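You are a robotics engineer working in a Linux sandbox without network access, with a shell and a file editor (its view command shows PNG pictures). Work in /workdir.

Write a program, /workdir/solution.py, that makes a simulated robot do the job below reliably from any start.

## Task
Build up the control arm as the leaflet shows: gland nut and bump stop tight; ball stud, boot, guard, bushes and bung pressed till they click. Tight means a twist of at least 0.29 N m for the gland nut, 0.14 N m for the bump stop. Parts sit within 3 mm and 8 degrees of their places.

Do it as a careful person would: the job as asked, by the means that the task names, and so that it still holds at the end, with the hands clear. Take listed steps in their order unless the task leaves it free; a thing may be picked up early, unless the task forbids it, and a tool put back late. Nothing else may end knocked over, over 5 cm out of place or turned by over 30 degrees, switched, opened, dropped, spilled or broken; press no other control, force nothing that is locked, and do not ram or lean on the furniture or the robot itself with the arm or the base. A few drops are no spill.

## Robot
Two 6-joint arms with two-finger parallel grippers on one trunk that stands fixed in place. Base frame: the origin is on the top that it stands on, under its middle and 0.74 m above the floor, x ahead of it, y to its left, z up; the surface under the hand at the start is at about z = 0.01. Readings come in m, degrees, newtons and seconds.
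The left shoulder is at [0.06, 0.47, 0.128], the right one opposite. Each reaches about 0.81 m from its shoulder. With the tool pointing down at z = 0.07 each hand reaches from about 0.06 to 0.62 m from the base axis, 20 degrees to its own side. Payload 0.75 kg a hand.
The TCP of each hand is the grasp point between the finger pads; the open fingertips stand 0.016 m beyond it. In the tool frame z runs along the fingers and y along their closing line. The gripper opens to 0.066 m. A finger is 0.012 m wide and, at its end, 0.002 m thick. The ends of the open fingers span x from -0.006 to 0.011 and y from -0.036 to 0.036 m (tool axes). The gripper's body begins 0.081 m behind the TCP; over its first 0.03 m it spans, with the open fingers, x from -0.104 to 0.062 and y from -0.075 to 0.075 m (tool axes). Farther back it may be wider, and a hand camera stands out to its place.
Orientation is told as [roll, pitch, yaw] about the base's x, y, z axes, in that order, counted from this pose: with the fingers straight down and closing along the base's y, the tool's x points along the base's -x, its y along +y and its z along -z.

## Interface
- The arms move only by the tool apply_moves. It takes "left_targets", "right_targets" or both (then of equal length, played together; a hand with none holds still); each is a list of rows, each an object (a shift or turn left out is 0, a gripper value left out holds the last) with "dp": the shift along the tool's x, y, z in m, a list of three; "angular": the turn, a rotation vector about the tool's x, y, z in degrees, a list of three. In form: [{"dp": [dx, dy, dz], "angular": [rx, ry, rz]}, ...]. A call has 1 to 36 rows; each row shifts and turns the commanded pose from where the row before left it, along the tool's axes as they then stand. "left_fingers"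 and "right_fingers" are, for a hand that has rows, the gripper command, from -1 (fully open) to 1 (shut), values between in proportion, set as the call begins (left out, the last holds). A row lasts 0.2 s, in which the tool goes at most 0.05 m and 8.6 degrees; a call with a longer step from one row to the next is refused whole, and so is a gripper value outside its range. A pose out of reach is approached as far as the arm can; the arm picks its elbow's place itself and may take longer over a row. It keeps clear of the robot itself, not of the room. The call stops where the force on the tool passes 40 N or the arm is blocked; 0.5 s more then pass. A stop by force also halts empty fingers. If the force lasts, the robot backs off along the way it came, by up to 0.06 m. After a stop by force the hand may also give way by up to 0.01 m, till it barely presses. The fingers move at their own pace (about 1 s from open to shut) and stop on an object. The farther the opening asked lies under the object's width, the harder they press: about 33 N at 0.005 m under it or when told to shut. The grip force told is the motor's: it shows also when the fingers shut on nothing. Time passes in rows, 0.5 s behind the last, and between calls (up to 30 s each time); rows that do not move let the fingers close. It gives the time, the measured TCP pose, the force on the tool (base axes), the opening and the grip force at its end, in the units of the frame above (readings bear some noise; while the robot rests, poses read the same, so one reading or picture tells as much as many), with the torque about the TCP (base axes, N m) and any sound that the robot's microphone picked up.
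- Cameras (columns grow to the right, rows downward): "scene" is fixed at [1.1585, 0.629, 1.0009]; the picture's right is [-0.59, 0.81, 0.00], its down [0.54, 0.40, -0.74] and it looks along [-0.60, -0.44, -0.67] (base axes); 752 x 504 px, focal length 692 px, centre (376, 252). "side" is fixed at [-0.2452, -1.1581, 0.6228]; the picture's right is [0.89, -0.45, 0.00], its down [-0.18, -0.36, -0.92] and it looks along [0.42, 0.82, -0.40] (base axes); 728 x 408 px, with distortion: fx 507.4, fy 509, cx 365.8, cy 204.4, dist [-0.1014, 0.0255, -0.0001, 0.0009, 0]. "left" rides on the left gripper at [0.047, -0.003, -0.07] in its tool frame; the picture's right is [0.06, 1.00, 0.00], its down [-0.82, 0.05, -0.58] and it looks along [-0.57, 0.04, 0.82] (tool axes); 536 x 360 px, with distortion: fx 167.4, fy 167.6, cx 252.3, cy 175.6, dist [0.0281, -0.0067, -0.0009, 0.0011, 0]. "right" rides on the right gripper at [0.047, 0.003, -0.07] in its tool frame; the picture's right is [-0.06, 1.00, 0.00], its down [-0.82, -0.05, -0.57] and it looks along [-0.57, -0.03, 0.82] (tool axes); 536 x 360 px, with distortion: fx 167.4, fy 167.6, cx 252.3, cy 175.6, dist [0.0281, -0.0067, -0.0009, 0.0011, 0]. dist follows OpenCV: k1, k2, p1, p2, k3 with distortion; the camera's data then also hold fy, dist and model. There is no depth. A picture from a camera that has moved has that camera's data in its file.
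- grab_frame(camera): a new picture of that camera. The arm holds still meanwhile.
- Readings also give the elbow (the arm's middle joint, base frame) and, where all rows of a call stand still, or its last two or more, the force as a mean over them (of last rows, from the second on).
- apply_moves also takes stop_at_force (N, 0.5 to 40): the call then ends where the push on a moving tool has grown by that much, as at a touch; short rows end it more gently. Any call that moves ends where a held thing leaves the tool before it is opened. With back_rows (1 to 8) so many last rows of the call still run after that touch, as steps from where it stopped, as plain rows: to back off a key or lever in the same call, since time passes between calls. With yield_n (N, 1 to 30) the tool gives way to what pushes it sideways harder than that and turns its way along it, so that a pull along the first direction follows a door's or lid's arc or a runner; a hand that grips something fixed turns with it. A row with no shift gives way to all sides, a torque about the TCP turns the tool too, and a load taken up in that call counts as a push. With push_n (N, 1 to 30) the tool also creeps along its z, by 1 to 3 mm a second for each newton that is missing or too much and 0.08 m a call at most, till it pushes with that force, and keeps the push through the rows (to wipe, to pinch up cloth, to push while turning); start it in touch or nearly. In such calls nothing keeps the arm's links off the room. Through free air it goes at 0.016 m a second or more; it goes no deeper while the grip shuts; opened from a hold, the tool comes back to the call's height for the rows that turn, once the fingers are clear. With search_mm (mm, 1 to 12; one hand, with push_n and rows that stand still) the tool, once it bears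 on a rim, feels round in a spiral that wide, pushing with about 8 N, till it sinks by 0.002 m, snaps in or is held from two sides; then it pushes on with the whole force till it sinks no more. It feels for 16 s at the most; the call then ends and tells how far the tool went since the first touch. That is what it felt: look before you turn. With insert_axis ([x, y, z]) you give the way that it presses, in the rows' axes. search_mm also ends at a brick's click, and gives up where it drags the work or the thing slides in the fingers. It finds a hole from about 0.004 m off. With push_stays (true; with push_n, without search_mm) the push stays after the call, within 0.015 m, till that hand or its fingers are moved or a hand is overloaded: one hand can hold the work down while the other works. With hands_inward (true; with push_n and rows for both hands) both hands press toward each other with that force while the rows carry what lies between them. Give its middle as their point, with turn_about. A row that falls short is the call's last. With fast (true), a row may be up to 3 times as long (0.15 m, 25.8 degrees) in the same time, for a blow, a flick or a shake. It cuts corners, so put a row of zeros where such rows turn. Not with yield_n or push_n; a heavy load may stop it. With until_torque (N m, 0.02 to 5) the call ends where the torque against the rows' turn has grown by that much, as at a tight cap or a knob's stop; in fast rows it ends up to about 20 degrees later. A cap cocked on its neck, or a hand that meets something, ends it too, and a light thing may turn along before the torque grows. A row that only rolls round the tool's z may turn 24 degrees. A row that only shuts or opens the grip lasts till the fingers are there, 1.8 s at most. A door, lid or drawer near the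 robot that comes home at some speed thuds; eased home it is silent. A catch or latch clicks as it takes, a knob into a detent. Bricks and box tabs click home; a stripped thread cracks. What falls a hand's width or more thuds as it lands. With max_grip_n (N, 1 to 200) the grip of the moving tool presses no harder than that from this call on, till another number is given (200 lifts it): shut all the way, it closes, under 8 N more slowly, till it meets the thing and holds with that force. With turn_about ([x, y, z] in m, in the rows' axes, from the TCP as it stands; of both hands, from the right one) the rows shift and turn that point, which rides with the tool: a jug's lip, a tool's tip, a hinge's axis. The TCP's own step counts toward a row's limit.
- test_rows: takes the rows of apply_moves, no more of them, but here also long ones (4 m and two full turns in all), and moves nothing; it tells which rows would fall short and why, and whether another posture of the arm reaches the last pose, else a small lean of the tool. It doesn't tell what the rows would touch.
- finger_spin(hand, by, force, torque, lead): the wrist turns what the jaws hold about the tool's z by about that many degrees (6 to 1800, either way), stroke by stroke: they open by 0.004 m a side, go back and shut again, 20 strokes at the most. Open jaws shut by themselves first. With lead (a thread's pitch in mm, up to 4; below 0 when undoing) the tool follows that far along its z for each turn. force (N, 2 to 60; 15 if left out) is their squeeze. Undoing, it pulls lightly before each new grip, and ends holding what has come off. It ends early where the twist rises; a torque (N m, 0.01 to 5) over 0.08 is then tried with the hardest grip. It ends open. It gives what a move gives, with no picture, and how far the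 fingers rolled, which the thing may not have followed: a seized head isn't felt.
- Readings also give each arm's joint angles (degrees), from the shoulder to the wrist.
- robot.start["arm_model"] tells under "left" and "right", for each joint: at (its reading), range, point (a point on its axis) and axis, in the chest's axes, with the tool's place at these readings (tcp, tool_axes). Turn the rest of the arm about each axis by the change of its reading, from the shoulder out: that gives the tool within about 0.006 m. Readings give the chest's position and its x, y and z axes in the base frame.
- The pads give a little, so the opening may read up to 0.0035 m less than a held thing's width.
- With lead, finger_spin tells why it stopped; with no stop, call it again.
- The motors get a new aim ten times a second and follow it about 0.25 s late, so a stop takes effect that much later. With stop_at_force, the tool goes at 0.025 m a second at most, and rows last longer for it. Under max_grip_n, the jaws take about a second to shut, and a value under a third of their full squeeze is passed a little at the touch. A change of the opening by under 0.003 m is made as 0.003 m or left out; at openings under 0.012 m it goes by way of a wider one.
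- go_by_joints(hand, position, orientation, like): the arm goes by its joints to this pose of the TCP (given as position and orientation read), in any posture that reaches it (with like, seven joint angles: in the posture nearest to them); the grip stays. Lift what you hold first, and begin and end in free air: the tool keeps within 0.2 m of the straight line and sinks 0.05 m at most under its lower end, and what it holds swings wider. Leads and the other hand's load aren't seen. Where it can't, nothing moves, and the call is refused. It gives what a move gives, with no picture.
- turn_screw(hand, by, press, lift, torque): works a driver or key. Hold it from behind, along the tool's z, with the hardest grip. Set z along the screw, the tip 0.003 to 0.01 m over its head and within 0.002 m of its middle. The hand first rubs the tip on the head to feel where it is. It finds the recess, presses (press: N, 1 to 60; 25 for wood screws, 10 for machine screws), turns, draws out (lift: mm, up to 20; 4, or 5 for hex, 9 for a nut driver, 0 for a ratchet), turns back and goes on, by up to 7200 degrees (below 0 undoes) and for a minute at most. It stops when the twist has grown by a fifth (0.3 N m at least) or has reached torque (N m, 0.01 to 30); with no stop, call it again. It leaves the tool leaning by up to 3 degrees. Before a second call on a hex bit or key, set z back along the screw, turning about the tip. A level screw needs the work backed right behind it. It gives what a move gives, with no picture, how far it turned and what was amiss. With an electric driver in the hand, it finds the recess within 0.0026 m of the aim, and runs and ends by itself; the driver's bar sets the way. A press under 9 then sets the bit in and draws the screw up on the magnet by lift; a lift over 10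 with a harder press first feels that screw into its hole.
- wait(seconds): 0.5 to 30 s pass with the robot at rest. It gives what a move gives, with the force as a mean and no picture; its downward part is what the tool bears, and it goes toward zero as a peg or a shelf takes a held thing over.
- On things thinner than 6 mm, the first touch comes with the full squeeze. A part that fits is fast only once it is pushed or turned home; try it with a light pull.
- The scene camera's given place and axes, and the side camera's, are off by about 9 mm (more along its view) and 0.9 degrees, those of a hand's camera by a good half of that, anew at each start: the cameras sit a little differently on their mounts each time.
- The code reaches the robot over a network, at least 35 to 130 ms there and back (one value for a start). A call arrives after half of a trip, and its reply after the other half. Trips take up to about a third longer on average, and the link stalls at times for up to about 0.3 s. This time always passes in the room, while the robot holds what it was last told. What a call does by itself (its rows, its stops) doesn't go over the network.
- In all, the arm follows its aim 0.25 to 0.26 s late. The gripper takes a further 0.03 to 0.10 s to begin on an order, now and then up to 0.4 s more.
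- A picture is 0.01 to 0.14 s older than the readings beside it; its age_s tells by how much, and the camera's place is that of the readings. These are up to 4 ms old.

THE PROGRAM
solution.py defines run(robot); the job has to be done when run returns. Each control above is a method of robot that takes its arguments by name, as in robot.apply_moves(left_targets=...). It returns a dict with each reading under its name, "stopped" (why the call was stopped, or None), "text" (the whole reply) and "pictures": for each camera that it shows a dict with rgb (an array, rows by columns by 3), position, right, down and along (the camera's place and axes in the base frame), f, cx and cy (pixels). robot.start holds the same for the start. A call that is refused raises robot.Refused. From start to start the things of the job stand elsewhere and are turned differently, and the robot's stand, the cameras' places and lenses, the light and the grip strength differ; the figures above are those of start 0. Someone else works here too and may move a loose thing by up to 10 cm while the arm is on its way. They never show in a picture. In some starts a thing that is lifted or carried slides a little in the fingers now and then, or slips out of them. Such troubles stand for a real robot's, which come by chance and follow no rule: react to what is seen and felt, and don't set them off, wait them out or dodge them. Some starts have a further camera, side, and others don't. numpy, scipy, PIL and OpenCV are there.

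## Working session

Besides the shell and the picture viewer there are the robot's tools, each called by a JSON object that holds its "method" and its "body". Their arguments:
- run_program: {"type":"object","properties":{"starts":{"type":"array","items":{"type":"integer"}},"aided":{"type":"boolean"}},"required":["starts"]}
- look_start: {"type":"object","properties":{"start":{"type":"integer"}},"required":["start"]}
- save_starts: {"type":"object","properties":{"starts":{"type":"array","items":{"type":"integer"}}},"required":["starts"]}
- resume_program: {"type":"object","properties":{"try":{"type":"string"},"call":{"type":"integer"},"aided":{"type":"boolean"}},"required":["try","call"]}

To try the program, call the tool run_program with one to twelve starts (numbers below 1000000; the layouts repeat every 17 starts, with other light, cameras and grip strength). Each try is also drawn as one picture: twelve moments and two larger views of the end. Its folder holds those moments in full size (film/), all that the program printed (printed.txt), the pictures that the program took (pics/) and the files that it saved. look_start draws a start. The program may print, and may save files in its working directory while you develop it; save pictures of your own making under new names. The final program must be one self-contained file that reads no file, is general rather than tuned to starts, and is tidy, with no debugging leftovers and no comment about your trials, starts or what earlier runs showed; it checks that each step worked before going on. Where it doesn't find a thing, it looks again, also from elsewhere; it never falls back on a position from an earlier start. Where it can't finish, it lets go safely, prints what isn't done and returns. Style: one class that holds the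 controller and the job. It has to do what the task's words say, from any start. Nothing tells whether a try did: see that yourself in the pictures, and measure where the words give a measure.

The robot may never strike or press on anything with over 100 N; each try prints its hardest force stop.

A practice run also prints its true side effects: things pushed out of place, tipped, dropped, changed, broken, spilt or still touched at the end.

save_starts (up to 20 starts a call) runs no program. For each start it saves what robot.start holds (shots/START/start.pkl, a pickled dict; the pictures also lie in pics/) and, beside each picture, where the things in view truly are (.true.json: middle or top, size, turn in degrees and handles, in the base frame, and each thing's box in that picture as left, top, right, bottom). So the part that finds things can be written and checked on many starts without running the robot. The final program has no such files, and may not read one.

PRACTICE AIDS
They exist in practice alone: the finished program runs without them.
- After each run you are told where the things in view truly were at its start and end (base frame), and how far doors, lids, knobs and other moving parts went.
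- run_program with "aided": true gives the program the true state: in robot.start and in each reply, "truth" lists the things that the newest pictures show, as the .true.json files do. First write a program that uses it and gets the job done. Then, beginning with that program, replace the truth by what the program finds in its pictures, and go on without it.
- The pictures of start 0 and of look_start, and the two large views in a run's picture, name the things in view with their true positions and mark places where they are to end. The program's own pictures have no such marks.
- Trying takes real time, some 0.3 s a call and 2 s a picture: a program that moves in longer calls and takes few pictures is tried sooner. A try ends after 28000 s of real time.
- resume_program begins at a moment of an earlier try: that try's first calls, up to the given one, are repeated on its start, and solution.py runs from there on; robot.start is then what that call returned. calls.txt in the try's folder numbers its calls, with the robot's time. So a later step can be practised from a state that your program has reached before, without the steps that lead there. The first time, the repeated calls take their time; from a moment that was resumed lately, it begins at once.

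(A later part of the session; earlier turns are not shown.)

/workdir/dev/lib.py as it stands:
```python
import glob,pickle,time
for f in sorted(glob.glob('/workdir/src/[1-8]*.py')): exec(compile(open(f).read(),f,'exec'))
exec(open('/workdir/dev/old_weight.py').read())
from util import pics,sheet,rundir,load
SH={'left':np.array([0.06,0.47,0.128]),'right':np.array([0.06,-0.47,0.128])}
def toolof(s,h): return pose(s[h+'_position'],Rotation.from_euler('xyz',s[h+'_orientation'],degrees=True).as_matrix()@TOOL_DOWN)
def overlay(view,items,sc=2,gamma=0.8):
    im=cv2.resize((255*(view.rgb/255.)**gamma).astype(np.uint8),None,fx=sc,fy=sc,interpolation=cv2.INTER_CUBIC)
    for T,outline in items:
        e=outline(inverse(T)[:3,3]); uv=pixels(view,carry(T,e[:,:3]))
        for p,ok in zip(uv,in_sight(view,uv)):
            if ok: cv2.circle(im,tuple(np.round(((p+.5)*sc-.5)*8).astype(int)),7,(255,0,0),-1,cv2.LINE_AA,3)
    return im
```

{"method": "run_program", "body": {"starts": [18,19,20,21,22,23,24,26,27,28], "aided": true}}

```text
start 18: the program ran to its end; ended at 819 s after 581 calls; force stops 0; side effects: none; picture: runs/020_start18/film.png
truly, at the start (base frame, m): ball cup middle [0.483, 0.424, 0.009], turned 147.0 degrees; bearing ring middle [0.273, 0.297, 0.005], turned -122.0 degrees; bush sleeve middle [0.473, -0.327, 0.024], turned -149.0 degrees; bush sleeve middle [0.489, -0.209, 0.024], turned 117.0 degrees; ball stud middle [0.167, 0.244, 0.047], turned -28.0 degrees; gland nut middle [0.533, 0.187, 0.009], turned -165.0 degrees; joint boot middle [0.603, 0.294, 0.012], turned -129.0 degrees; stud guard middle [0.431, 0.559, 0.033], turned 97.0 degrees; small arm bush middle [0.218, -0.293, 0.022], turned -95.0 degrees; large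 arm bush middle [0.303, -0.386, 0.022], turned 133.0 degrees; bump stop middle [0.401, -0.377, 0.02], turned -155.0 degrees; drain bung middle [0.543, -0.179, 0.01], turned 45.0 degrees; leaflet middle [0.692, -0.015, 0.133], turned -94.0 degrees
truly, at the end (base frame, m): ball cup middle [0.335, 0.15, 0.046], turned 103.0 degrees; bearing ring middle [0.335, 0.15, 0.059], turned -122.0 degrees; bush sleeve middle [0.435, -0.155, 0.046], turned -121.0 degrees; bush sleeve middle [0.31, -0.085, 0.046], turned -170.0 degrees; ball stud middle [0.335, 0.15, 0.089], turned -10.0 degrees; gland nut middle [0.335, 0.15, 0.065], turned 157.0 degrees; joint boot middle [0.335, 0.15, 0.081], turned -148.0 degrees; stud guard middle [0.335, 0.15, 0.104], turned 36.0 degrees; small arm bush middle [0.31, -0.085, 0.045], turned -76.0 degrees; large arm bush middle [0.435, -0.155, 0.045], turned 163.0 degrees; bump stop middle [0.333, 0.055, 0.074], turned -60.0 degrees; drain bung middle [0.387, -0.075, 0.063], turned 58.0 degrees; parts bin middle [0.715, -0.53, 0.063], turned -88.0 degrees
joint boot: the left arm stopped: stopped in row 2 (left hand): the held thing left the tool; the commanded pose is now the measured one; trying again
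The control arm is built up.

start 19: the program ran to its end; ended at 940 s after 659 calls; force stops 0; side effects: none; picture: runs/020_start19/film.png
truly, at the start (base frame, m): ball cup middle [0.372, 0.42, 0.009], turned 157.0 degrees; bearing ring middle [0.172, 0.128, 0.005], turned 135.0 degrees; bush sleeve middle [0.491, -0.113, 0.024], turned -93.0 degrees; bush sleeve middle [0.336, -0.355, 0.024], turned 171.0 degrees; ball stud middle [0.295, 0.323, 0.047], turned -147.0 degrees; gland nut middle [0.51, 0.198, 0.009], turned -176.0 degrees; joint boot middle [0.149, 0.347, 0.012], turned -148.0 degrees; stud guard middle [0.222, 0.411, 0.033], turned 79.0 degrees; small arm bush middle [0.507, -0.04, 0.022], turned 33.0 degrees; large arm bush middle [0.095, -0.242, 0.022], turned -102.0 degrees; bump stop middle [0.371, -0.213, 0.02], turned -133.0 degrees; drain bung middle [0.296, -0.468, 0.01], turned 171.0 degrees; leaflet middle [0.676, 0.011, 0.133], turned -89.0 degrees
truly, at the end (base frame, m): ball cup middle [0.285, 0.2, 0.046], turned 132.0 degrees; bearing ring middle [0.285, 0.2, 0.059], turned 104.0 degrees; bush sleeve middle [0.385, -0.105, 0.046], turned -79.0 degrees; bush sleeve middle [0.26, -0.035, 0.046], turned -144.0 degrees; ball stud middle [0.285, 0.2, 0.089], turned -159.0 degrees; gland nut middle [0.285, 0.2, 0.065], turned 173.0 degrees; joint boot middle [0.285, 0.2, 0.081], turned -150.0 degrees; stud guard middle [0.285, 0.2, 0.104], turned 49.0 degrees; small arm bush middle [0.26, -0.035, 0.045], turned 45.0 degrees; large arm bush middle [0.385, -0.105, 0.045], turned -133.0 degrees; bump stop middle [0.283, 0.105, 0.074], turned -66.0 degrees; drain bung middle [0.338, -0.025, 0.064],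 turned -145.0 degrees; parts bin middle [0.665, -0.48, 0.063], turned -88.0 degrees
small arm bush: it slipped out of the fingers; trying again
small arm bush: it slipped out of the fingers; trying again
The control arm is built up.

start 20: the program ran to its end; ended at 176 s after 109 calls; force stops 0; side effects: none; picture: runs/020_start20/film.png
truly, at the start (base frame, m): ball cup middle [0.257, 0.202, 0.009], turned 91.0 degrees; bearing ring middle [0.471, 0.003, 0.005], turned 88.0 degrees; bush sleeve middle [0.305, -0.403, 0.024], turned -5.0 degrees; bush sleeve middle [0.336, -0.322, 0.024], turned -42.0 degrees; ball stud middle [0.423, 0.482, 0.047], turned -20.0 degrees; gland nut middle [0.557, 0.296, 0.009], turned -60.0 degrees; joint boot middle [0.461, 0.367, 0.012], turned 131.0 degrees; stud guard middle [0.314, 0.317, 0.033], turned 80.0 degrees; small arm bush middle [0.413, -0.334, 0.022], turned 97.0 degrees; large arm bush middle [0.457, -0.475, 0.022], turned 3.0 degrees; bump stop middle [0.087, -0.175, 0.02], turned 162.0 degrees; drain bung middle [0.491, -0.178, 0.01], turned 94.0 degrees; leaflet middle [0.659, -0.052, 0.133], turned -94.0 degrees
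truly, at the end (base frame, m): ball cup middle [0.257, 0.202, 0.009], turned 91.0 degrees; bearing ring middle [0.471, 0.003, 0.005], turned 88.0 degrees; bush sleeve middle [0.305, -0.403, 0.024], turned -5.0 degrees; bush sleeve middle [0.336, -0.322, 0.024], turned -42.0 degrees; ball stud middle [0.423, 0.482, 0.047], turned -20.0 degrees; gland nut middle [0.557, 0.296, 0.009], turned -60.0 degrees; joint boot middle [0.461, 0.367, 0.012], turned 131.0 degrees; stud guard middle [0.314, 0.317, 0.033], turned 80.0 degrees; small arm bush middle [0.413, -0.334, 0.022], turned 97.0 degrees; large arm bush middle [0.457, -0.475, 0.022], turned 3.0 degrees; bump stop middle [0.087, -0.175, 0.02], turned 162.0 degrees; drain bung middle [0.491, -0.178, 0.01], turned 94.0 degrees; parts bin middle [0.665, -0.58, 0.063], turned -88.0 degrees
Stopped, since the control arm wasn't found. Not done: ball cup, ball stud, bearing ring, gland nut, joint boot, stud guard, large arm bush, small arm bush, bush sleeve, bush sleeve, bump stop, drain bung.

start 21: the program ran to its end; ended at 586 s after 327 calls; force stops 0; side effects: none; picture: runs/020_start21/film.png
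truly, at the start (base frame, m): ball cup middle [0.22, -0.101, 0.009], turned 178.0 degrees; bearing ring middle [0.362, 0.35, 0.005], turned 15.0 degrees; bush sleeve middle [0.381, -0.348, 0.024], turned 20.0 degrees; bush sleeve middle [0.466, -0.379, 0.024], turned -103.0 degrees; ball stud middle [0.517, 0.194, 0.047], turned -86.0 degrees; gland nut middle [0.457, 0.464, 0.009], turned -125.0 degrees; joint boot middle [0.372, 0.441, 0.012], turned -179.0 degrees; stud guard middle [0.579, 0.309, 0.033], turned 170.0 degrees; small arm bush middle [0.172, -0.263, 0.022], turned 96.0 degrees; large arm bush middle [0.525, -0.07, 0.022], turned -175.0 degrees; bump stop middle [0.406, -0.27, 0.02], turned 86.0 degrees; drain bung middle [0.37, -0.535, 0.01], turned 103.0 degrees; leaflet middle [0.69, 0.029, 0.133], turned -84.0 degrees
truly, at the end (base frame, m): ball cup middle [0.335, 0.15, 0.046], turned 162.0 degrees; bearing ring middle [0.335, 0.149, 0.059], turned 0.0 degrees; bush sleeve middle [0.381, -0.348, 0.024], turned 20.0 degrees; bush sleeve middle [0.466, -0.379, 0.024], turned -103.0 degrees; ball stud middle [0.335, 0.15, 0.089], turned -100.0 degrees; gland nut middle [0.335, 0.15, 0.07], turned -170.0 degrees; joint boot middle [0.372, 0.441, 0.012], turned -179.0 degrees; stud guard middle [0.579, 0.309, 0.033], turned 170.0 degrees; small arm bush middle [0.172, -0.263, 0.022], turned 96.0 degrees; large arm bush middle [0.525, -0.07, 0.022], turned -175.0 degrees; bump stop middle [0.406, -0.27, 0.02], turned 86.0 degrees; drain bung middle [0.37, -0.535, 0.01], turned 103.0 degrees; parts bin middle [0.715, -0.53, 0.063], turned -88.0 degrees
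ball cup: it caught on the way into its seat; trying again
gland nut: it caught on the way into its seat; trying again
gland nut: it slipped out of the fingers; trying again
Stopped, since the gland nut wasn't found. Not done: gland nut, joint boot, stud guard, large arm bush, small arm bush, bush sleeve, bush sleeve, bump stop, drain bung.

start 22: the program ran to its end; ended at 556 s after 356 calls; force stops 0; side effects: ca boot is still touched; picture: runs/020_start22/film.png
truly, at the start (base frame, m): ball cup middle [0.094, 0.07, 0.009], turned 2.0 degrees; bearing ring middle [0.536, 0.432, 0.005], turned -60.0 degrees; bush sleeve middle [0.464, -0.189, 0.024], turned -145.0 degrees; bush sleeve middle [0.403, -0.332, 0.024], turned 101.0 degrees; ball stud middle [0.238, 0.317, 0.047], turned -36.0 degrees; gland nut middle [0.255, 0.395, 0.009], turned -20.0 degrees; joint boot middle [0.461, 0.349, 0.012], turned 39.0 degrees; stud guard middle [0.294, 0.602, 0.033], turned -129.0 degrees; small arm bush middle [0.16, -0.258, 0.022], turned -37.0 degrees; large arm bush middle [0.365, -0.224, 0.022], turned 125.0 degrees; bump stop middle [0.242, -0.365, 0.02], turned 66.0 degrees; drain bung middle [0.143, -0.134, 0.01], turned 149.0 degrees; leaflet middle [0.606, 0.04, 0.133], turned -88.0 degrees
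truly, at the end (base frame, m): ball cup middle [0.285, 0.2, 0.046], turned -44.0 degrees; bearing ring middle [0.285, 0.2, 0.059], turned -107.0 degrees; bush sleeve middle [0.464, -0.189, 0.024], turned -145.0 degrees; bush sleeve middle [0.403, -0.332, 0.024], turned 101.0 degrees; ball stud middle [0.285, 0.2, 0.089], turned -34.0 degrees; gland nut middle [0.285, 0.2, 0.065], turned -62.0 degrees; joint boot middle [0.109, 0.201, 0.017], turned -33.0 degrees; stud guard middle [0.294, 0.602, 0.033], turned -129.0 degrees; small arm bush middle [0.16, -0.258, 0.022], turned -37.0 degrees; large arm bush middle [0.365, -0.224, 0.022], turned 125.0 degrees; bump stop middle [0.242, -0.365, 0.02], turned 66.0 degrees; drain bung middle [0.143, -0.134, 0.01], turned 149.0 degrees; parts bin middle [0.665, -0.48, 0.063], turned -88.0 degrees
joint boot: it caught on the way into its seat; trying again
joint boot: it caught on the way into its seat; trying again
joint boot: something is where it was to be put down; trying again
joint boot: something is where it was to be put down; trying again
joint boot: something is where it was to be put down; trying again
joint boot: something is where it was to be put down; trying again
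joint boot: something is where it was to be put down; trying again
joint boot: something is where it was to be put down; trying again
joint boot: something is where it was to be put down; trying again
joint boot: something is where it was to be put down; trying again
Stopped, since the joint boot couldn't be fitted. Not done: joint boot, stud guard, large arm bush, small arm bush, bush sleeve, bush sleeve, bump stop, drain bung.
EXCEPTION

start 23: the program ran to its end; ended at 850 s after 559 calls; force stops 0; side effects: none; picture: runs/020_start23/film.png
truly, at the start (base frame, m): ball cup middle [0.284, 0.389, 0.009], turned -54.0 degrees; bearing ring middle [0.106, 0.239, 0.005], turned 148.0 degrees; bush sleeve middle [0.12, -0.335, 0.024], turned -77.0 degrees; bush sleeve middle [0.424, -0.419, 0.024], turned -36.0 degrees; ball stud middle [0.424, -0.033, 0.047], turned -84.0 degrees; gland nut middle [0.364, 0.307, 0.009], turned -66.0 degrees; joint boot middle [0.089, 0.034, 0.012], turned -149.0 degrees; stud guard middle [0.443, 0.125, 0.033], turned -141.0 degrees; small arm bush middle [0.436, -0.312, 0.022], turned 92.0 degrees; large arm bush middle [0.442, -0.14, 0.022], turned -140.0 degrees; bump stop middle [0.352, -0.419, 0.02], turned 140.0 degrees; drain bung middle [0.205, -0.416, 0.01], turned 139.0 degrees; leaflet middle [0.623, -0.041, 0.133], turned -92.0 degrees
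truly, at the end (base frame, m): ball cup middle [0.235, 0.05, 0.046], turned -116.0 degrees; bearing ring middle [0.235, 0.05, 0.059], turned 146.0 degrees; bush sleeve middle [0.21, -0.185, 0.046], turned -83.0 degrees; bush sleeve middle [0.335, -0.255, 0.046], turned -27.0 degrees; ball stud middle [0.235, 0.05, 0.089], turned -58.0 degrees; gland nut middle [0.235, 0.05, 0.065], turned -109.0 degrees; joint boot middle [0.235, 0.05, 0.081], turned 165.0 degrees; stud guard middle [0.235, 0.05, 0.104], turned -157.0 degrees; small arm bush middle [0.21, -0.185, 0.045], turned 137.0 degrees; large arm bush middle [0.335, -0.255, 0.045], turned -156.0 degrees; bump stop middle [0.233, -0.045, 0.074], turned -156.0 degrees; drain bung middle [0.287, -0.175, 0.063], turned 169.0 degrees; parts bin middle [0.615, -0.63, 0.063], turned -88.0 degrees
gland nut: the fingers didn't get round it; trying again
bush sleeve: it caught on the way into its seat; trying again
The control arm is built up.

start 24: the program ran to its end; ended at 923 s after 661 calls; force stops 0; side effects: none; picture: runs/020_start24/film.png
truly, at the start (base frame, m): ball cup middle [0.351, 0.234, 0.009], turned -49.0 degrees; bearing ring middle [0.48, 0.266, 0.005], turned 152.0 degrees; bush sleeve middle [0.393, -0.509, 0.024], turned 43.0 degrees; bush sleeve middle [0.527, -0.212, 0.024], turned -37.0 degrees; ball stud middle [0.555, 0.22, 0.047], turned -49.0 degrees; gland nut middle [0.485, 0.464, 0.009], turned 168.0 degrees; joint boot middle [0.535, 0.048, 0.012], turned 55.0 degrees; stud guard middle [0.244, 0.439, 0.033], turned -40.0 degrees; small arm bush middle [0.357, -0.312, 0.022], turned -36.0 degrees; large arm bush middle [0.496, -0.37, 0.022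], turned -120.0 degrees; bump stop middle [0.408, -0.415, 0.02], turned -49.0 degrees; drain bung middle [0.257, -0.243, 0.01], turned 90.0 degrees; leaflet middle [0.715, -0.02, 0.133], turned -87.0 degrees
truly, at the end (base frame, m): ball cup middle [0.335, 0.15, 0.046], turned 12.0 degrees; bearing ring middle [0.335, 0.149, 0.059], turned 137.0 degrees; bush sleeve middle [0.31, -0.085, 0.046], turned 106.0 degrees; bush sleeve middle [0.435, -0.155, 0.046], turned -21.0 degrees; ball stud middle [0.335, 0.15, 0.089], turned -61.0 degrees; gland nut middle [0.335, 0.15, 0.065], turned 114.0 degrees; joint boot middle [0.335, 0.15, 0.081], turned 38.0 degrees; stud guard middle [0.335, 0.15, 0.104], turned -70.0 degrees; small arm bush middle [0.31, -0.085, 0.045], turned -7.0 degrees; large arm bush middle [0.435, -0.155, 0.045], turned -90.0 degrees; bump stop middle [0.333, 0.055, 0.074], turned 42.0 degrees; drain bung middle [0.387, -0.075, 0.063], turned 90.0 degrees; parts bin middle [0.715, -0.53, 0.063], turned -88.0 degrees
joint boot: the fingers didn't shut on it; trying again
joint boot: the fingers didn't shut on it; trying again
joint boot: the fingers didn't shut on it; trying again
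joint boot: the fingers didn't get round it; trying again
The control arm is built up.

start 26: the program ran to its end; ended at 865 s after 619 calls; force stops 0; side effects: none; picture: runs/020_start26/film.png
truly, at the start (base frame, m): ball cup middle [0.539, 0.141, 0.009], turned 38.0 degrees; bearing ring middle [0.613, 0.476, 0.005], turned -13.0 degrees; bush sleeve middle [0.376, -0.325, 0.024], turned -156.0 degrees; bush sleeve middle [0.543, -0.02, 0.024], turned 80.0 degrees; ball stud middle [0.314, 0.367, 0.047], turned 6.0 degrees; gland nut middle [0.474, 0.44, 0.009], turned -72.0 degrees; joint boot middle [0.394, 0.315, 0.012], turned 151.0 degrees; stud guard middle [0.204, 0.22, 0.033], turned -120.0 degrees; small arm bush middle [0.154, -0.098, 0.022], turned 105.0 degrees; large arm bush middle [0.384, -0.183, 0.022], turned -63.0 degrees; bump stop middle [0.499, -0.334, 0.02], turned 99.0 degrees; drain bung middle [0.176, -0.358, 0.01], turned 175.0 degrees; leaflet middle [0.697, 0.101, 0.133], turned -86.0 degrees
truly, at the end (base frame, m): ball cup middle [0.336, 0.25, 0.046], turned 42.0 degrees; bearing ring middle [0.335, 0.25, 0.059], turned -44.0 degrees; bush sleeve middle [0.435, -0.055, 0.046], turned -151.0 degrees; bush sleeve middle [0.31, 0.015, 0.046], turned 79.0 degrees; ball stud middle [0.336, 0.25, 0.089], turned -11.0 degrees; gland nut middle [0.335, 0.25, 0.065], turned -107.0 degrees; joint boot middle [0.335, 0.25, 0.081], turned -149.0 degrees; stud guard middle [0.336, 0.25, 0.104], turned -106.0 degrees; small arm bush middle [0.31, 0.015, 0.045], turned 81.0 degrees; large arm bush middle [0.435, -0.055, 0.045], turned -60.0 degrees; bump stop middle [0.333, 0.155, 0.074], turned -173.0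 degrees; drain bung middle [0.176, -0.358, 0.01], turned 175.0 degrees; parts bin middle [0.715, -0.43, 0.063], turned -88.0 degrees
drain bung: the right arm stopped: out of reach; trying again
drain bung: the right arm stopped: out of reach; trying again
drain bung: the right arm stopped: out of reach; trying again
drain bung: the right arm stopped: out of reach; trying again
drain bung: the right arm stopped: out of reach; trying again
drain bung: the right arm stopped: out of reach; trying again
drain bung: the right arm stopped: out of reach; trying again
drain bung: the right arm stopped: out of reach; trying again
drain bung: the right arm stopped: out of reach; trying again
drain bung: the right arm stopped: out of reach; trying again
Stopped, since the drain bung couldn't be fitted. Not done: drain bung.

start 27: the program ran to its end; ended at 718 s after 479 calls; force stops 0; side effects: none; picture: runs/020_start27/film.png
truly, at the start (base frame, m): ball cup middle [0.542, 0.347, 0.009], turned -115.0 degrees; bearing ring middle [0.202, 0.286, 0.005], turned -27.0 degrees; bush sleeve middle [0.17, -0.265, 0.024], turned -87.0 degrees; bush sleeve middle [0.395, -0.374, 0.024], turned 140.0 degrees; ball stud middle [0.116, 0.257, 0.047], turned 169.0 degrees; gland nut middle [0.425, 0.029, 0.009], turned 66.0 degrees; joint boot middle [0.397, 0.196, 0.012], turned -87.0 degrees; stud guard middle [0.433, 0.275, 0.033], turned 174.0 degrees; small arm bush middle [0.202, -0.373, 0.022], turned -90.0 degrees; large arm bush middle [0.126, -0.107, 0.022], turned -159.0 degrees; bump stop middle [0.39, -0.303, 0.02], turned -108.0 degrees; drain bung middle [0.443, -0.16, 0.01], turned -138.0 degrees; leaflet middle [0.594, -0.062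, 0.133], turned -95.0 degrees
truly, at the end (base frame, m): ball cup middle [0.235, 0.1, 0.046], turned -158.0 degrees; bearing ring middle [0.235, 0.099, 0.059], turned -24.0 degrees; bush sleeve middle [0.17, -0.265, 0.024], turned -87.0 degrees; bush sleeve middle [0.395, -0.374, 0.024], turned 140.0 degrees; ball stud middle [0.235, 0.1, 0.089], turned -173.0 degrees; gland nut middle [0.235, 0.1, 0.065], turned 12.0 degrees; joint boot middle [0.228, 0.21, 0.012], turned -57.0 degrees; stud guard middle [0.433, 0.275, 0.033], turned 174.0 degrees; small arm bush middle [0.202, -0.373, 0.022], turned -90.0 degrees; large arm bush middle [0.126, -0.107, 0.022], turned -159.0 degrees; bump stop middle [0.39, -0.303, 0.02], turned -108.0 degrees; drain bung middle [0.443, -0.16, 0.01], turned -138.0 degrees; parts bin middle [0.615, -0.58, 0.063], turned -88.0 degrees
joint boot: it caught on the way into its seat; trying again
joint boot: something is where it was to be put down; trying again
joint boot: the fingers didn't shut on it; trying again
joint boot: the fingers didn't shut on it; trying again
joint boot: the fingers didn't shut on it; trying again
joint boot: the fingers didn't shut on it; trying again
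joint boot: it caught on the way into its seat; trying again
joint boot: the fingers didn't shut on it; trying again
joint boot: the fingers didn't shut on it; trying again
joint boot: it caught on the way into its seat; trying again
Stopped, since the joint boot couldn't be fitted. Not done: joint boot, stud guard, large arm bush, small arm bush, bush sleeve, bush sleeve, bump stop, drain bung.

start 28: the program ran to its end; ended at 883 s after 615 calls; force stops 0; side effects: none; picture: runs/020_start28/film.png
truly, at the start (base frame, m): ball cup middle [0.403, 0.318, 0.009], turned -85.0 degrees; bearing ring middle [0.486, 0.348, 0.005], turned 66.0 degrees; bush sleeve middle [0.464, -0.427, 0.024], turned -29.0 degrees; bush sleeve middle [0.072, -0.09, 0.024], turned -24.0 degrees; ball stud middle [0.119, -0.074, 0.047], turned -98.0 degrees; gland nut middle [0.06, 0.091, 0.009], turned 18.0 degrees; joint boot middle [0.377, 0.148, 0.012], turned -90.0 degrees; stud guard middle [0.233, 0.318, 0.033], turned 63.0 degrees; small arm bush middle [0.187, -0.401, 0.022], turned -6.0 degrees; large arm bush middle [0.531, -0.271, 0.022], turned 4.0 degrees; bump stop middle [0.309, -0.527, 0.02], turned 112.0 degrees; drain bung middle [0.095, -0.214, 0.01], turned -76.0 degrees; leaflet middle [0.528, 0.022, 0.133], turned -90.0 degrees; parts bin middle [0.615, -0.63, 0.063], turned -88.0 degrees
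truly, at the end (base frame, m): ball cup middle [0.235, 0.05, 0.046], turned -136.0 degrees; bearing ring middle [0.235, 0.05, 0.059], turned -51.0 degrees; bush sleeve middle [0.335, -0.255, 0.046], turned 0.0 degrees; bush sleeve middle [0.21, -0.185, 0.046], turned -59.0 degrees; ball stud middle [0.235, 0.05, 0.089], turned -71.0 degrees; gland nut middle [0.235, 0.05, 0.065], turned -65.0 degrees; joint boot middle [0.235, 0.05, 0.081], turned -89.0 degrees; stud guard middle [0.235, 0.05, 0.104], turned 48.0 degrees; small arm bush middle [0.209, -0.185, 0.045], turned 25.0 degrees; large arm bush middle [0.335, -0.255, 0.045], turned 35.0 degrees; drain bung middle [0.287, -0.175, 0.064], turned -106.0 degrees; parts bin middle [0.615, -0.63, 0.063], turned -88.0 degrees
bearing ring: the fingers didn't get round it; trying again
joint boot: the fingers didn't shut on it; trying again
joint boot: the fingers didn't shut on it; trying again
joint boot: the fingers didn't shut on it; trying again
The control arm is built up.
```

```bash
cd /workdir/dev; st(){ grep -n "STEP $3" ../runs/$(printf %03d $1)_start$2/out.txt | head -1 | sed 's/.*CHECKPOINT \([0-9]*\).*/\1/'; }; a=$(st 20 22 joint); W=160 ./lg 20 22 $a $((a+62)) | grep -v 'let_go\|travel'; a=$(st 20 28 joint); W=160 ./lg 20 28 $a $((a+75)) 'take|close|PRINT|inhand|press'
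```

```text
[224 348s] . l lift tip [0.9 0.3 157.6 -0.6 0.4] w42.0 F [-0.4, 0.1, -2.3] 
[224 348s] CHECKPOINT 224 STEP joint boot
[224 348s] plan jboot(0.459,0.352)0.97 left fit cost 0.2 lean 0 q [-16. 22. 101. 0. 57. -1.]
[226 352s] scan + jboot(0.462,0.351)0.93 -
[227 353s] . l pick tip [462.2 350.5 35.9 -0.1 -0.3] w65.8 F [-0.2, 0.6, 2.7] 
[228 353s] close jboot(0.461,0.350)0.84 lift 0.2 [([0.461, 0.349, 0.012], 0)]
[229 354s] . l pick/sink tip [461.9 350.4 27. 0.1 0.1] w65.8 F [0.8, -0.5, 1.0] 
[230 356s] . l pick/sink tip [461.6 350.6 12.9 -0.2 0.1] w65.8 F [1.3, -0.4, 0.6] 
[231 357s] . l pick/sink tip [461.4 350.1 5.7 -0.1 0.1] w65.8 F [0.5, -0.1, 2.2] 
[232 357s] . l pick/sink tip [460.7 350.1 3.9 -0.2 0.1] w65.8 F [-0.2, 0.2, 1.4] 
[233 359s] . l pick/take/lift tip [461.1 350.3 2.8 0. 0.1] w49.3 F [-1.1, 1.7, 1.0] 
[234 360s] . l pick/take tip [460.2 350.4 2.5 -0.2 0.1] w37.2 F [1.0, -0.1, 0.1] 
[235 361s] . l pick/take/lift part [456.7 351.6 28.5 1.4 -0.5] w31.6 F [-0.5, -0.1, -2.1] 
[236 361s] inhand 0.54/22 0.59/16 0.52/15 0.61/26 0.68/26 0.65/24 0.57/21 0.52/19 [0.5, -0.8, 1.3, -0.0, -0.1, 0.0] grip 3.6 at [0.456, 0.351, 0.039] [([0.456, 
[238 366s] . l hover part [286.6 201. 155.6 -1. 0.2] w29.7 F [0.6, -1.7, 2.2] 
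[239 366s] inhand 0.51/20 0.62/17 0.59/22 0.66/26 0.70/29 0.75/26 0.75/25 0.58/20 [-3.6, -0.1, 7.4, 0.0, 17.1, -0.0] grip 9.6 at [0.291, 0.197, 0.159] [([0.285,
[239 366s] local [0.1 -1.2 -1. -0.1 0.] 0.78/168
[240 367s] . l engage/sink part [1. 0.1 138.8 1.3 -0.5] w29.7 F [2.0, -3.5, 0.5] 
[241 369s] . l engage/press part [0.9 0.3 130.6 0.8 0.] w29.7 F [0.8, -1.9, 2.2] {'push_n': 4} 
[242 387s] . l engage/press part [1.6 -2.2 102.9 -0.2 0.9] w37.2 F [1.8, -3.8, 9.0] {'push_n': 7, 'search_mm': 3} {'the left tool went since the first touch': [
[243 389s] . l engage/press part [1.4 -2. 102.9 -0.2 0.9] w37.2 F [4.1, -4.3, 4.7] {'push_n': 4} 
[244 406s] . l engage/press part [2.9 -0.7 97.8 0.2 1.1] w37.0 F [-1.0, -3.5, 8.0] {'push_n': 7, 'search_mm': 3} {'the left tool went since the first touch': [0
[244 406s] PRINT joint boot: it caught on the way into its seat; trying again
[245 407s] . l back_off/relax/exert part [291.1 198.4 96.9 -0. 1.1] w37.0 F [-2.6, 3.0, 1.1] 
[246 409s] . l back_off/lift part [293.5 199.4 159.9 0.2 1.] w37.0 F [-0.3, -0.6, -2.4] 
[247 409s] inhand 0.20/8 0.56/24 0.48/24 0.51/23 0.48/20 0.55/22 0.51/22 0.38/17 [-0.7, 0.7, -4.6, -0.0, -32.0, -0.0] grip 5.4 at [0.292, 0.202, 0.179] [([0.285
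[249 413s] . l hover part [289.6 197.7 154.1 -0.4 0.3] w37.0 F [0.1, -0.1, 0.1] 
[250 413s] inhand 0.39/16 0.86/35 1.00/30 1.00/29 0.93/39 0.94/36 0.93/34 0.56/23 [1.3, -0.3, -8.3, -0.0, -20.9, -0.0] grip -2.2 at [0.288, 0.199, 0.177] [([0.2
[250 413s] local [-0.1 -1.3 -1.4 -0.2 0.1] 0.82/122
[251 414s] . l engage/sink part [-0.9 1.1 154.3 -0. 0.3] w37.0 F [-2.9, 2.9, -0.5] 
[252 416s] . l engage/sink part [1.4 -2.1 146. -0.5 0.8] w37.0 F [1.0, 0.7, 1.4] 
[253 417s] . l engage/sink part [1.1 -0.5 139.1 -0.3 0.1] w37.0 F [0.6, -0.5, 1.3] 
[254 417s] . l engage/sink part [1.1 -0.5 137.8 -0.3 0.1] w37.0 F [1.0, -1.5, 1.8] 
[255 419s] . l engage/press part [0.8 -0.3 128.4 -0.3 0.1] w37.0 F [0.1, -0.7, 0.8] {'push_n': 4} 
[256 420s] . l engage/sink part [0.6 -0.1 120.1 -0.4 0.2] w37.0 F [1.1, -1.1, 1.7] 
[257 421s] . l engage/sink part [-0.3 -0.2 106.2 -0.2 0.2] w37.0 F [1.1, 0.9, 1.4] 
[258 423s] . l engage/sink part [0.1 -0.5 87.7 0.1 -0.3] w37.0 F [0.5, -0.8, 0.7] 
[259 424s] . l engage/sink part [-0. -0.9 80.1 0.3 -0.3] w37.0 F [0.4, -0.7, 1.4] 
[260 424s] . l engage/sink part [-0.3 -0.6 77.5 0.1 0.] w37.0 F [0.2, -0.8, 2.8] 
[261 426s] . l engage/press part [-0.1 -0.7 76.1 0.2 0.3] w37.0 F [0.6, -2.0, 6.8] {'push_n': 4} 
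[262 443s] . l engage/press part [-0.4 1.2 76. 0.5 0.5] w37.2 F [-1.8, 0.0, 7.8] {'push_n': 7, 'search_mm': 3} {'the left tool went since the first touch': [0.0
[262 443s] PRINT joint boot: it caught on the way into its seat; trying again
[263 444s] . l back_off/relax/exert part [287.4 200.5 74.7 0.3 0.6] w37.2 F [-0.8, 0.5, 1.9] 
[264 446s] . l back_off/lift part [287.9 201.9 156.3 1.5 -0.9] w37.2 F [0.5, 0.2, -2.6] 
[265 446s] inhand 1.00/30 [0.0, 0.1, -0.8, 0.0, -0.0, -0.0] grip -2.8 at [0.289, 0.201, 0.169] [([0.287, 0.201, 0.168], 7)]
[267 449s] inhand 1.00/30 [0.0, -0.1, -0.3, -0.0, -0.0, -0.0] grip -3.1 at [0.112, 0.196, 0.091] [([0.111, 0.197, 0.088], 5)]
[267 449s] scan + -
[268 450s] . l put_down/sink part [110.7 199.5 70.8 -0.1 0.5] w37.2 F [0.2, -0.1, 1.4] 
[269 452s] . l put_down/sink part [109.6 201.6 56.3 0.3 -0.6] w37.2 F [-0.6, 0.9, 1.1] 
[270 453s] . l put_down/sink part [110.1 198.7 36.8 -0. 0.1] w37.2 F [-0.1, -0.8, 1.1] 
[271 455s] . l put_down/sink part [109.8 199.4 16.8 -0.1 0.1] w37.2 F [0.4, -0.8, 0.6] 
[272 456s] . l put_down/sink part [110.3 200. 7.9 0.1 -0.] w37.2 F [0.8, -2.4, 7.8] 
[272 456s] PRINT joint boot: something is where it was to be put down; trying again
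[273 457s] . l back_off/relax/exert part [110.3 200. 7.9 0.2 0.] w37.2 F [0.2, 0.2, 5.3] 
[274 458s] . l back_off/relax/exert part [110.3 200. 7.9 0.2 0.] w37.2 F [1.3, -1.0, -0.1] 
[275 460s] . l back_off/lift part [110.9 201.5 160.4 0.5 -1.4] w37.2 F [0.2, -0.6, -1.8] 
[276 460s] inhand 1.00/30 [0.1, -0.0, -0.1, -0.0, -0.0, -0.0] grip -3.2 at [0.111, 0.201, 0.172] [([0.109, 0.202, 0.17], 7)]
[278 462s] inhand 1.00/30 [-0.0, 0.0, 0.0, -0.0, 0.0, -0.0] grip -3.2 at [0.111, 0.195, 0.092] [([0.11, 0.196, 0.089], 4)]
[278 462s] scan + -
[279 463s] . l put_down/sink part [109.3 199.2 71.4 0. 0.2] w37.2 F [0.1, -1.1, 0.2] 
[280 465s] . l put_down/sink part [109. 199.9 57.1 0.1 -0.] w37.2 F [-0.1, -1.0, 2.4] 
[281 466s] . l put_down/sink part [110. 200.1 37.4 0.1 -0.2] w37.2 F [0.4, -0.9, 1.1] 
[282 468s] . l put_down/sink part [110.1 199.9 17. -0. -0.1] w37.2 F [-0.6, -0.6, 2.1] 
[283 469s] . l put_down/sink part [110. 200.6 8.2 0. -0.2] w37.2 F [-0.3, -3.1, 8.4] 
[283 469s] PRINT joint boot: something is where it was to be put down; trying again
[284 470s] . l back_off/relax/exert part [110. 200.5 8.1 0.2 -0.1] w37.2 F [1.4, 1.0, 3.9] 
[285 471s] . l back_off/relax/exert part [110.1 200.6 8.2 0.2 -0.1] w37.2 F [0.0, -0.6, 0.5] 
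[286 473s] . l back_off/lift part [111.6 202. 159.3 0.5 -1.6] w37.2 F [-0.6, -1.2, -1.9] 
[265 380s] close jboot(0.377,0.147)0.83 lift 0.7 [([0.377, 0.148, 0.012], 0)]
[269 384s] . l pick/take/lift tip [378.3 147.9 4.1 0. 0.5] w56.9 F [-0.5, 0.7, 0.5] 
[270 385s] . l pick/take tip [377.7 148.3 3. -0.1 0.4] w43.3 F [-0.7, -0.4, 0.4] 
[270 385s] PRINT joint boot: the fingers didn't shut on it; trying again
[282 406s] close jboot(0.377,0.146)0.84 lift 0.6 [([0.377, 0.148, 0.012], 0)]
[287 411s] . l pick/take/lift tip [376.3 148.9 2.1 -0.2 0.3] w51.0 F [-0.1, 0.7, 0.6] 
[288 412s] . l pick/take tip [376.7 149.2 2. -0.2 0.5] w39.1 F [0.1, 0.3, 0.2] 
[288 412s] PRINT joint boot: the fingers didn't shut on it; trying again
[300 433s] close jboot(0.377,0.146)0.84 lift 0.6 [([0.377, 0.147, 0.012], 0)]
[305 438s] . l pick/take/lift tip [376. 145.5 3. 0.1 -0.] w54.0 F [0.4, -0.3, 0.3] 
[306 438s] . l pick/take tip [375.9 145.6 2.8 0.1 0.] w42.9 F [1.2, 0.5, 0.5] 
[306 438s] PRINT joint boot: the fingers didn't shut on it; trying again
[318 459s] close jboot(0.376,0.145)0.84 lift 0.7 [([0.376, 0.146, 0.012], 0)]
[322 464s] . l pick/take/lift tip [375.9 144.9 2.4 -0.3 0.1] w51.0 F [0.9, -0.2, 0.9] 
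[323 466s] . l pick/take tip [375.8 145.7 2.6 -0.4 0.2] w34.7 F [0.0, -1.3, 2.9] 
[324 467s] . l pick/take/lift part [372.5 148.6 27.2 1. -1.2] w30.9 F [0.4, 0.6, -2.8] 
[325 467s] inhand 0.54/22 0.52/15 0.50/14 0.59/23 0.63/24 0.59/20 0.50/17 0.65/22 [0.7, -0.4, 1.0, -0.0, 0.0, 0.0] grip 2.8 at [0.372, 0.149, 0.038] [([0.372, 0
[328 472s] inhand 0.57/23 0.60/17 0.60/19 0.67/26 0.69/29 0.66/23 0.67/23 0.66/22 [-0.0, 0.0, 0.5, 0.0, -0.1, 0.0] grip 3.3 at [0.236, 0.05, 0.164] [([0.236, 0.
[333 477s] . l engage/press part [0.4 0.7 125.5 -0. 0.1] w30.0 F [0.8, -1.3, 2.4] {'push_n': 4} 
```

```bash
cd /workdir/dev; cat >> ~/.bashrc <<'E'
E
cat > st <<'E'
#!/bin/bash
# st run start name span [pattern]
a=$(grep "STEP $3" /workdir/runs/$(printf %03d $1)_start$2/out.txt | head -1 | sed 's/.*CHECKPOINT \([0-9]*\).*/\1/'); /workdir/dev/lg $1 $2 $a $((a+$4)) "$5"
E
chmod +x st; W=150 ./st 20 27 joint 32 'inhand|engage|PRINT|hover part'; W=170 ./st 20 18 joint 36 'press|PRINT|let_go'; W=170 ./st 20 21 gland 50 'inhand|engage|PRINT|hover|back|local'; W=230 ./st 20 26 drain 4; cat vw.py
```

```text
[234 350s] inhand 0.71/31 [-0.0, -0.4, 0.5, -0.0, -0.0, 0.0] grip 3.2 at [0.393, 0.201, 0.039] [([0.394, 0.199, 0.039], 2)]
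[236 354s] . l hover part [237.5 100.6 156.8 -0.6 0.6] w29.8 F [1.9, -3.4, 0.6] 
[237 354s] inhand 0.55/24 0.68/20 0.64/19 0.68/28 0.71/30 0.70/25 0.77/27 0.77/28 [-1.3, -1.1, 4.3, -0.1, 22.9, 0.0] grip 6.7 at [0.239, 0.096, 0.163]
[238 356s] . l engage/sink part [1.3 0.3 145.1 0.6 -0.7] w29.8 F [1.3, -2.2, 1.1] 
[239 357s] . l engage/sink part [1.2 -0.3 140.6 0.3 -0.1] w29.8 F [0.3, -3.6, 0.5] 
[240 358s] . l engage/sink part [1.1 -0.6 138.9 -0.1 -0.1] w29.8 F [1.4, -2.3, 1.3] 
[241 360s] . l engage/press part [0.8 -1.1 129. -0.3 0.5] w29.8 F [-0.8, -1.4, 1.9] {'push_n': 4} 
[242 361s] . l engage/sink part [0.4 -0.7 121.9 -0.1 0.] w29.8 F [-0.2, 1.0, 1.1] 
[243 362s] . l engage/sink part [0.7 -2.8 112.9 -0.4 0.7] w29.5 F [-0.4, -0.8, 8.1] 
[244 364s] . l engage/press part [-0.2 -2.8 112.6 -0. 0.8] w29.4 F [-0.4, -0.6, 5.4] {'push_n': 4} 
[245 381s] . l engage/press part [-0.2 -3.8 105.9 -0. 0.6] w37.4 F [-5.4, 5.7, 13.2] {'push_n': 7, 'search_mm': 3} {'the left tool went since the firs
[245 381s] PRINT joint boot: it caught on the way into its seat; trying again
[248 383s] inhand 0.49/21 0.60/29 0.65/31 0.64/28 0.69/31 0.64/29 0.67/30 0.55/23 [-0.8, 1.5, -0.4, 0.0, 0.1, -0.0] grip 6.1 at [0.243, 0.102, 0.172] 
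[250 386s] inhand 0.48/20 0.90/37 0.92/36 0.87/33 0.80/29 0.83/31 0.62/27 0.60/26 [2.5, -0.1, -9.8, 0.0, -22.9, 0.0] grip -3.8 at [0.218, 0.222, 0.1] 
[242 354s] . l engage/press part [1.1 1.6 123.9 0.2 -0.] w30.1 F [0.1, -0.3, 2.0] {'push_n': 4} 
[246 360s] . l engage/press part [-0.3 -1.9 87.1 0.1 0.] w37.8 F [-2.1, -0.9, 1.3] {'push_n': 4} 
[247 378s] . l engage/press part [-2.6 -2.7 68.2 -1.2 0.8] w37.4 F [-0.3, 0.9, 1.4] {'push_n': 7, 'search_mm': 3} {'stopped': 'row 6 (left hand): it sank and bears again,
[248 378s] . l press_home/exert part [-2.6 -2.7 68.3 -1.1 0.9] w36.7 F [3.7, -4.0, 5.1] 
[249 380s] . l press_home/exert part [-2.6 -2.7 68.2 -1.2 0.9] w36.7 F [0.8, -0.9, 11.4] 
[250 380s] . l press_home/exert part [-2.7 -2.7 68.1 -1.2 0.9] w36.7 F [2.5, -2.3, 18.7] 
[251 381s] . l press_home/exert part [-2.5 -2.7 68.1 -1.3 1.] w36.7 F [0.0, 0.1, 23.1] 
[252 382s] . l let_go/relax/exert part [-1.8 -3.3 68.3 -1.2 0.8] w36.7 F [-3.8, 5.7, 1.9] 
[253 383s] . l let_go/relax/exert part [-1.9 -3.1 68.3 -1. 0.8] w36.7 F [0.1, -0.5, 3.3] 
[254 384s] . l let_go/relax/exert part [-2.1 -2.9 68.2 -1. 0.7] w36.7 F [-1.8, 1.5, 0.6] 
[255 385s] . l let_go tip [-2.2 -0.5 71.6 8. -7.4] w54.9 F [-1.9, 2.4, -0.5] 
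[256 387s] . l let_go/lift tip [-2.6 0.6 101.5 7.5 -6.9] w54.9 F [0.6, -1.3, -3.1] 
[176 302s] inhand 0.80/53 [-0.4, 0.1, 0.1, 0.0, 0.0, 0.0] grip 2.1 at [0.451, 0.466, 0.035] [([0.451, 0.465, 0.035], 2)]
[177 306s] . l hover/travel part [332.6 150.8 181.6 -1.6 -0.4] w51.6 F [-3.1, 3.1, -2.3] 
[178 308s] . l hover part [341.1 150.2 155.7 -0.6 -0.1] w51.6 F [0.1, -0.3, 0.0] 
[179 308s] inhand 0.78/52 [0.2, -0.1, 0.0, 0.1, 0.0, 0.0] grip 2.1 at [0.341, 0.15, 0.164] [([0.339, 0.149, 0.164], 1)]
[179 308s] local [0.4 -0.5 -1.2 -0.3 -0.] 0.89/219
[180 309s] . l engage/sink part [2.1 -0. 149.5 0.1 0.2] w51.6 F [0.1, -0.6, 0.2] 
[181 310s] . l engage/sink part [0.4 1.7 140.6 0.3 -0.] w51.6 F [0.1, -0.2, 0.3] 
[182 310s] . l engage/sink part [1.5 0. 137.9 -0. 0.2] w51.6 F [1.3, 0.2, 0.5] 
[183 312s] . l engage/press part [1.1 -0.5 124.1 -0. 0.3] w51.6 F [0.3, 0.2, 0.4] {'push_n': 4} 
[184 313s] . l engage/sink part [1.9 -0.2 116.3 -0.1 -0.2] w51.3 F [0.4, -1.0, 0.5] 
[185 314s] . l engage/sink part [0.7 -0.2 102.8 -0.1 -0.1] w51.3 F [-0.5, 0.0, 1.0] 
[186 316s] . l engage/sink part [-1. -1. 81.8 0.2 -0.1] w51.3 F [-0.4, -1.3, 0.8] 
[187 317s] . l engage/sink part [0.2 -0.9 70. -0.1 0.4] w51.3 F [0.2, 0.2, -0.5] 
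[188 318s] . l engage/sink part [0.2 -0.8 67.6 -0.2 0.5] w51.6 F [-0.1, -0.7, 5.0] 
[189 319s] . l engage/sink part [0.1 -0.7 67.3 -0.1 0.] w51.6 F [-3.1, 2.2, 8.3] 
[190 321s] . l engage/press part [-0.6 -0.4 66.7 0. -0.4] w51.6 F [-2.7, 0.6, 3.8] {'push_n': 4} 
[191 338s] . l engage/press part [-0.6 -0.4 66.4 0.4 -0.6] w51.6 F [-5.4, 4.6, 5.7] {'push_n': 7, 'search_mm': 3} {'the left tool went since the first touch': [0.0001, 0.
[191 338s] PRINT gland nut: it caught on the way into its seat; trying again
[192 339s] . l back_off/relax/exert part [337.7 149.8 65.4 0.1 -0.6] w51.6 F [1.8, -2.2, -1.2] 
[193 340s] . l back_off/lift part [334.5 153.4 107.3 1.3 -2.4] w11.3 F [0.8, -0.6, -0.6] {'stopped': 'row 4 (left hand): the held thing left the tool; the commanded pose 
[193 340s] PRINT gland nut: it slipped out of the fingers; trying again
[194 341s] . l back_off/let_go tip [334.1 153.7 109.4 -1.5 2.5] w21.6 F [-0.3, -0.4, -0.5] 
[195 342s] . l back_off/let_go/lift tip [333. 154.4 158.2 -2.1 3.3] w21.6 F [0.5, -0.3, -2.4] 
[567 795s] . l lift tip [-1.6 2. 110.6 -0.4 0.6] w3.9 F [0.0, -0.3, -2.7] 
[567 795s] CHECKPOINT 567 STEP drain bung
[567 795s] plan dbung(0.176,-0.355)0.58 right fit cost 5.1 lean 10 q [32. -24. 155. 13. 49. -96.]
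[568 799s] . l approach/make_room/park/travel tip [319. 499.1 205.2 0.7 -1.6] w3.9 F [2.8, -0.2, 0.6] 
[569 805s] . r approach/travel tip [178.3 -356.2 71.8 -4.8 8.] w65.4 F [2.2, 0.5, 2.1] 
[570 805s] scan + dbung(0.175,-0.356)0.95 -
[571 806s] . r pick tip [177.9 -356.4 62.3 -4.4 8.2] w65.4 F [0.3, -0.5, 2.7] {'right hand out of reach, approached as far as the arm can': "row 2 (row 2: the arm would
[571 806s] PRINT drain bung: the right arm stopped: out of reach; trying again
from lib import *
import sys
def view_of(e):
    v=make_view(e['pic']); v.camera=e['camera']; v.e=e; v.truth=e['truth']
    v.masked=cover(v,[carry(inverse(e['mount']),b) for p in(FINGER,KNUCKLE) for b in both_fingers(p,e['opening'])],4)
    v.masked[:3]=v.masked[-3:]=True; v.masked[:,:3]=v.masked[:,-3:]=True
    return v
def held_fit(v,reach=5):
    e=v.e; kind=STEPS[e['step']].kind; o=partial(turned_outline,kind)
    return fit_outline(v,inverse(e['mount'])@e['held'],o,spread(1,[.5,.7,.1],inverse(e['held'])@pose(FINGERTIP)),reach),o
if __name__=='__main__':
    ims=[]
    for r in sys.argv[2:]:
        for e in pics(tuple(map(int,r.split(',')))):
            if e.get('held') is not None and str(e['step']) in sys.argv[1].split(','):
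                v=view_of(e); f,o=held_fit(v); im=overlay(v,[(f.pose,o)],2)[:480,380:640].copy(); cv2.putText(im,f"{e['n']} {f.support:.2f}",(2,14),0,.5,(255,255,0)); ims.append(im)
    sheet(ims,6)
```

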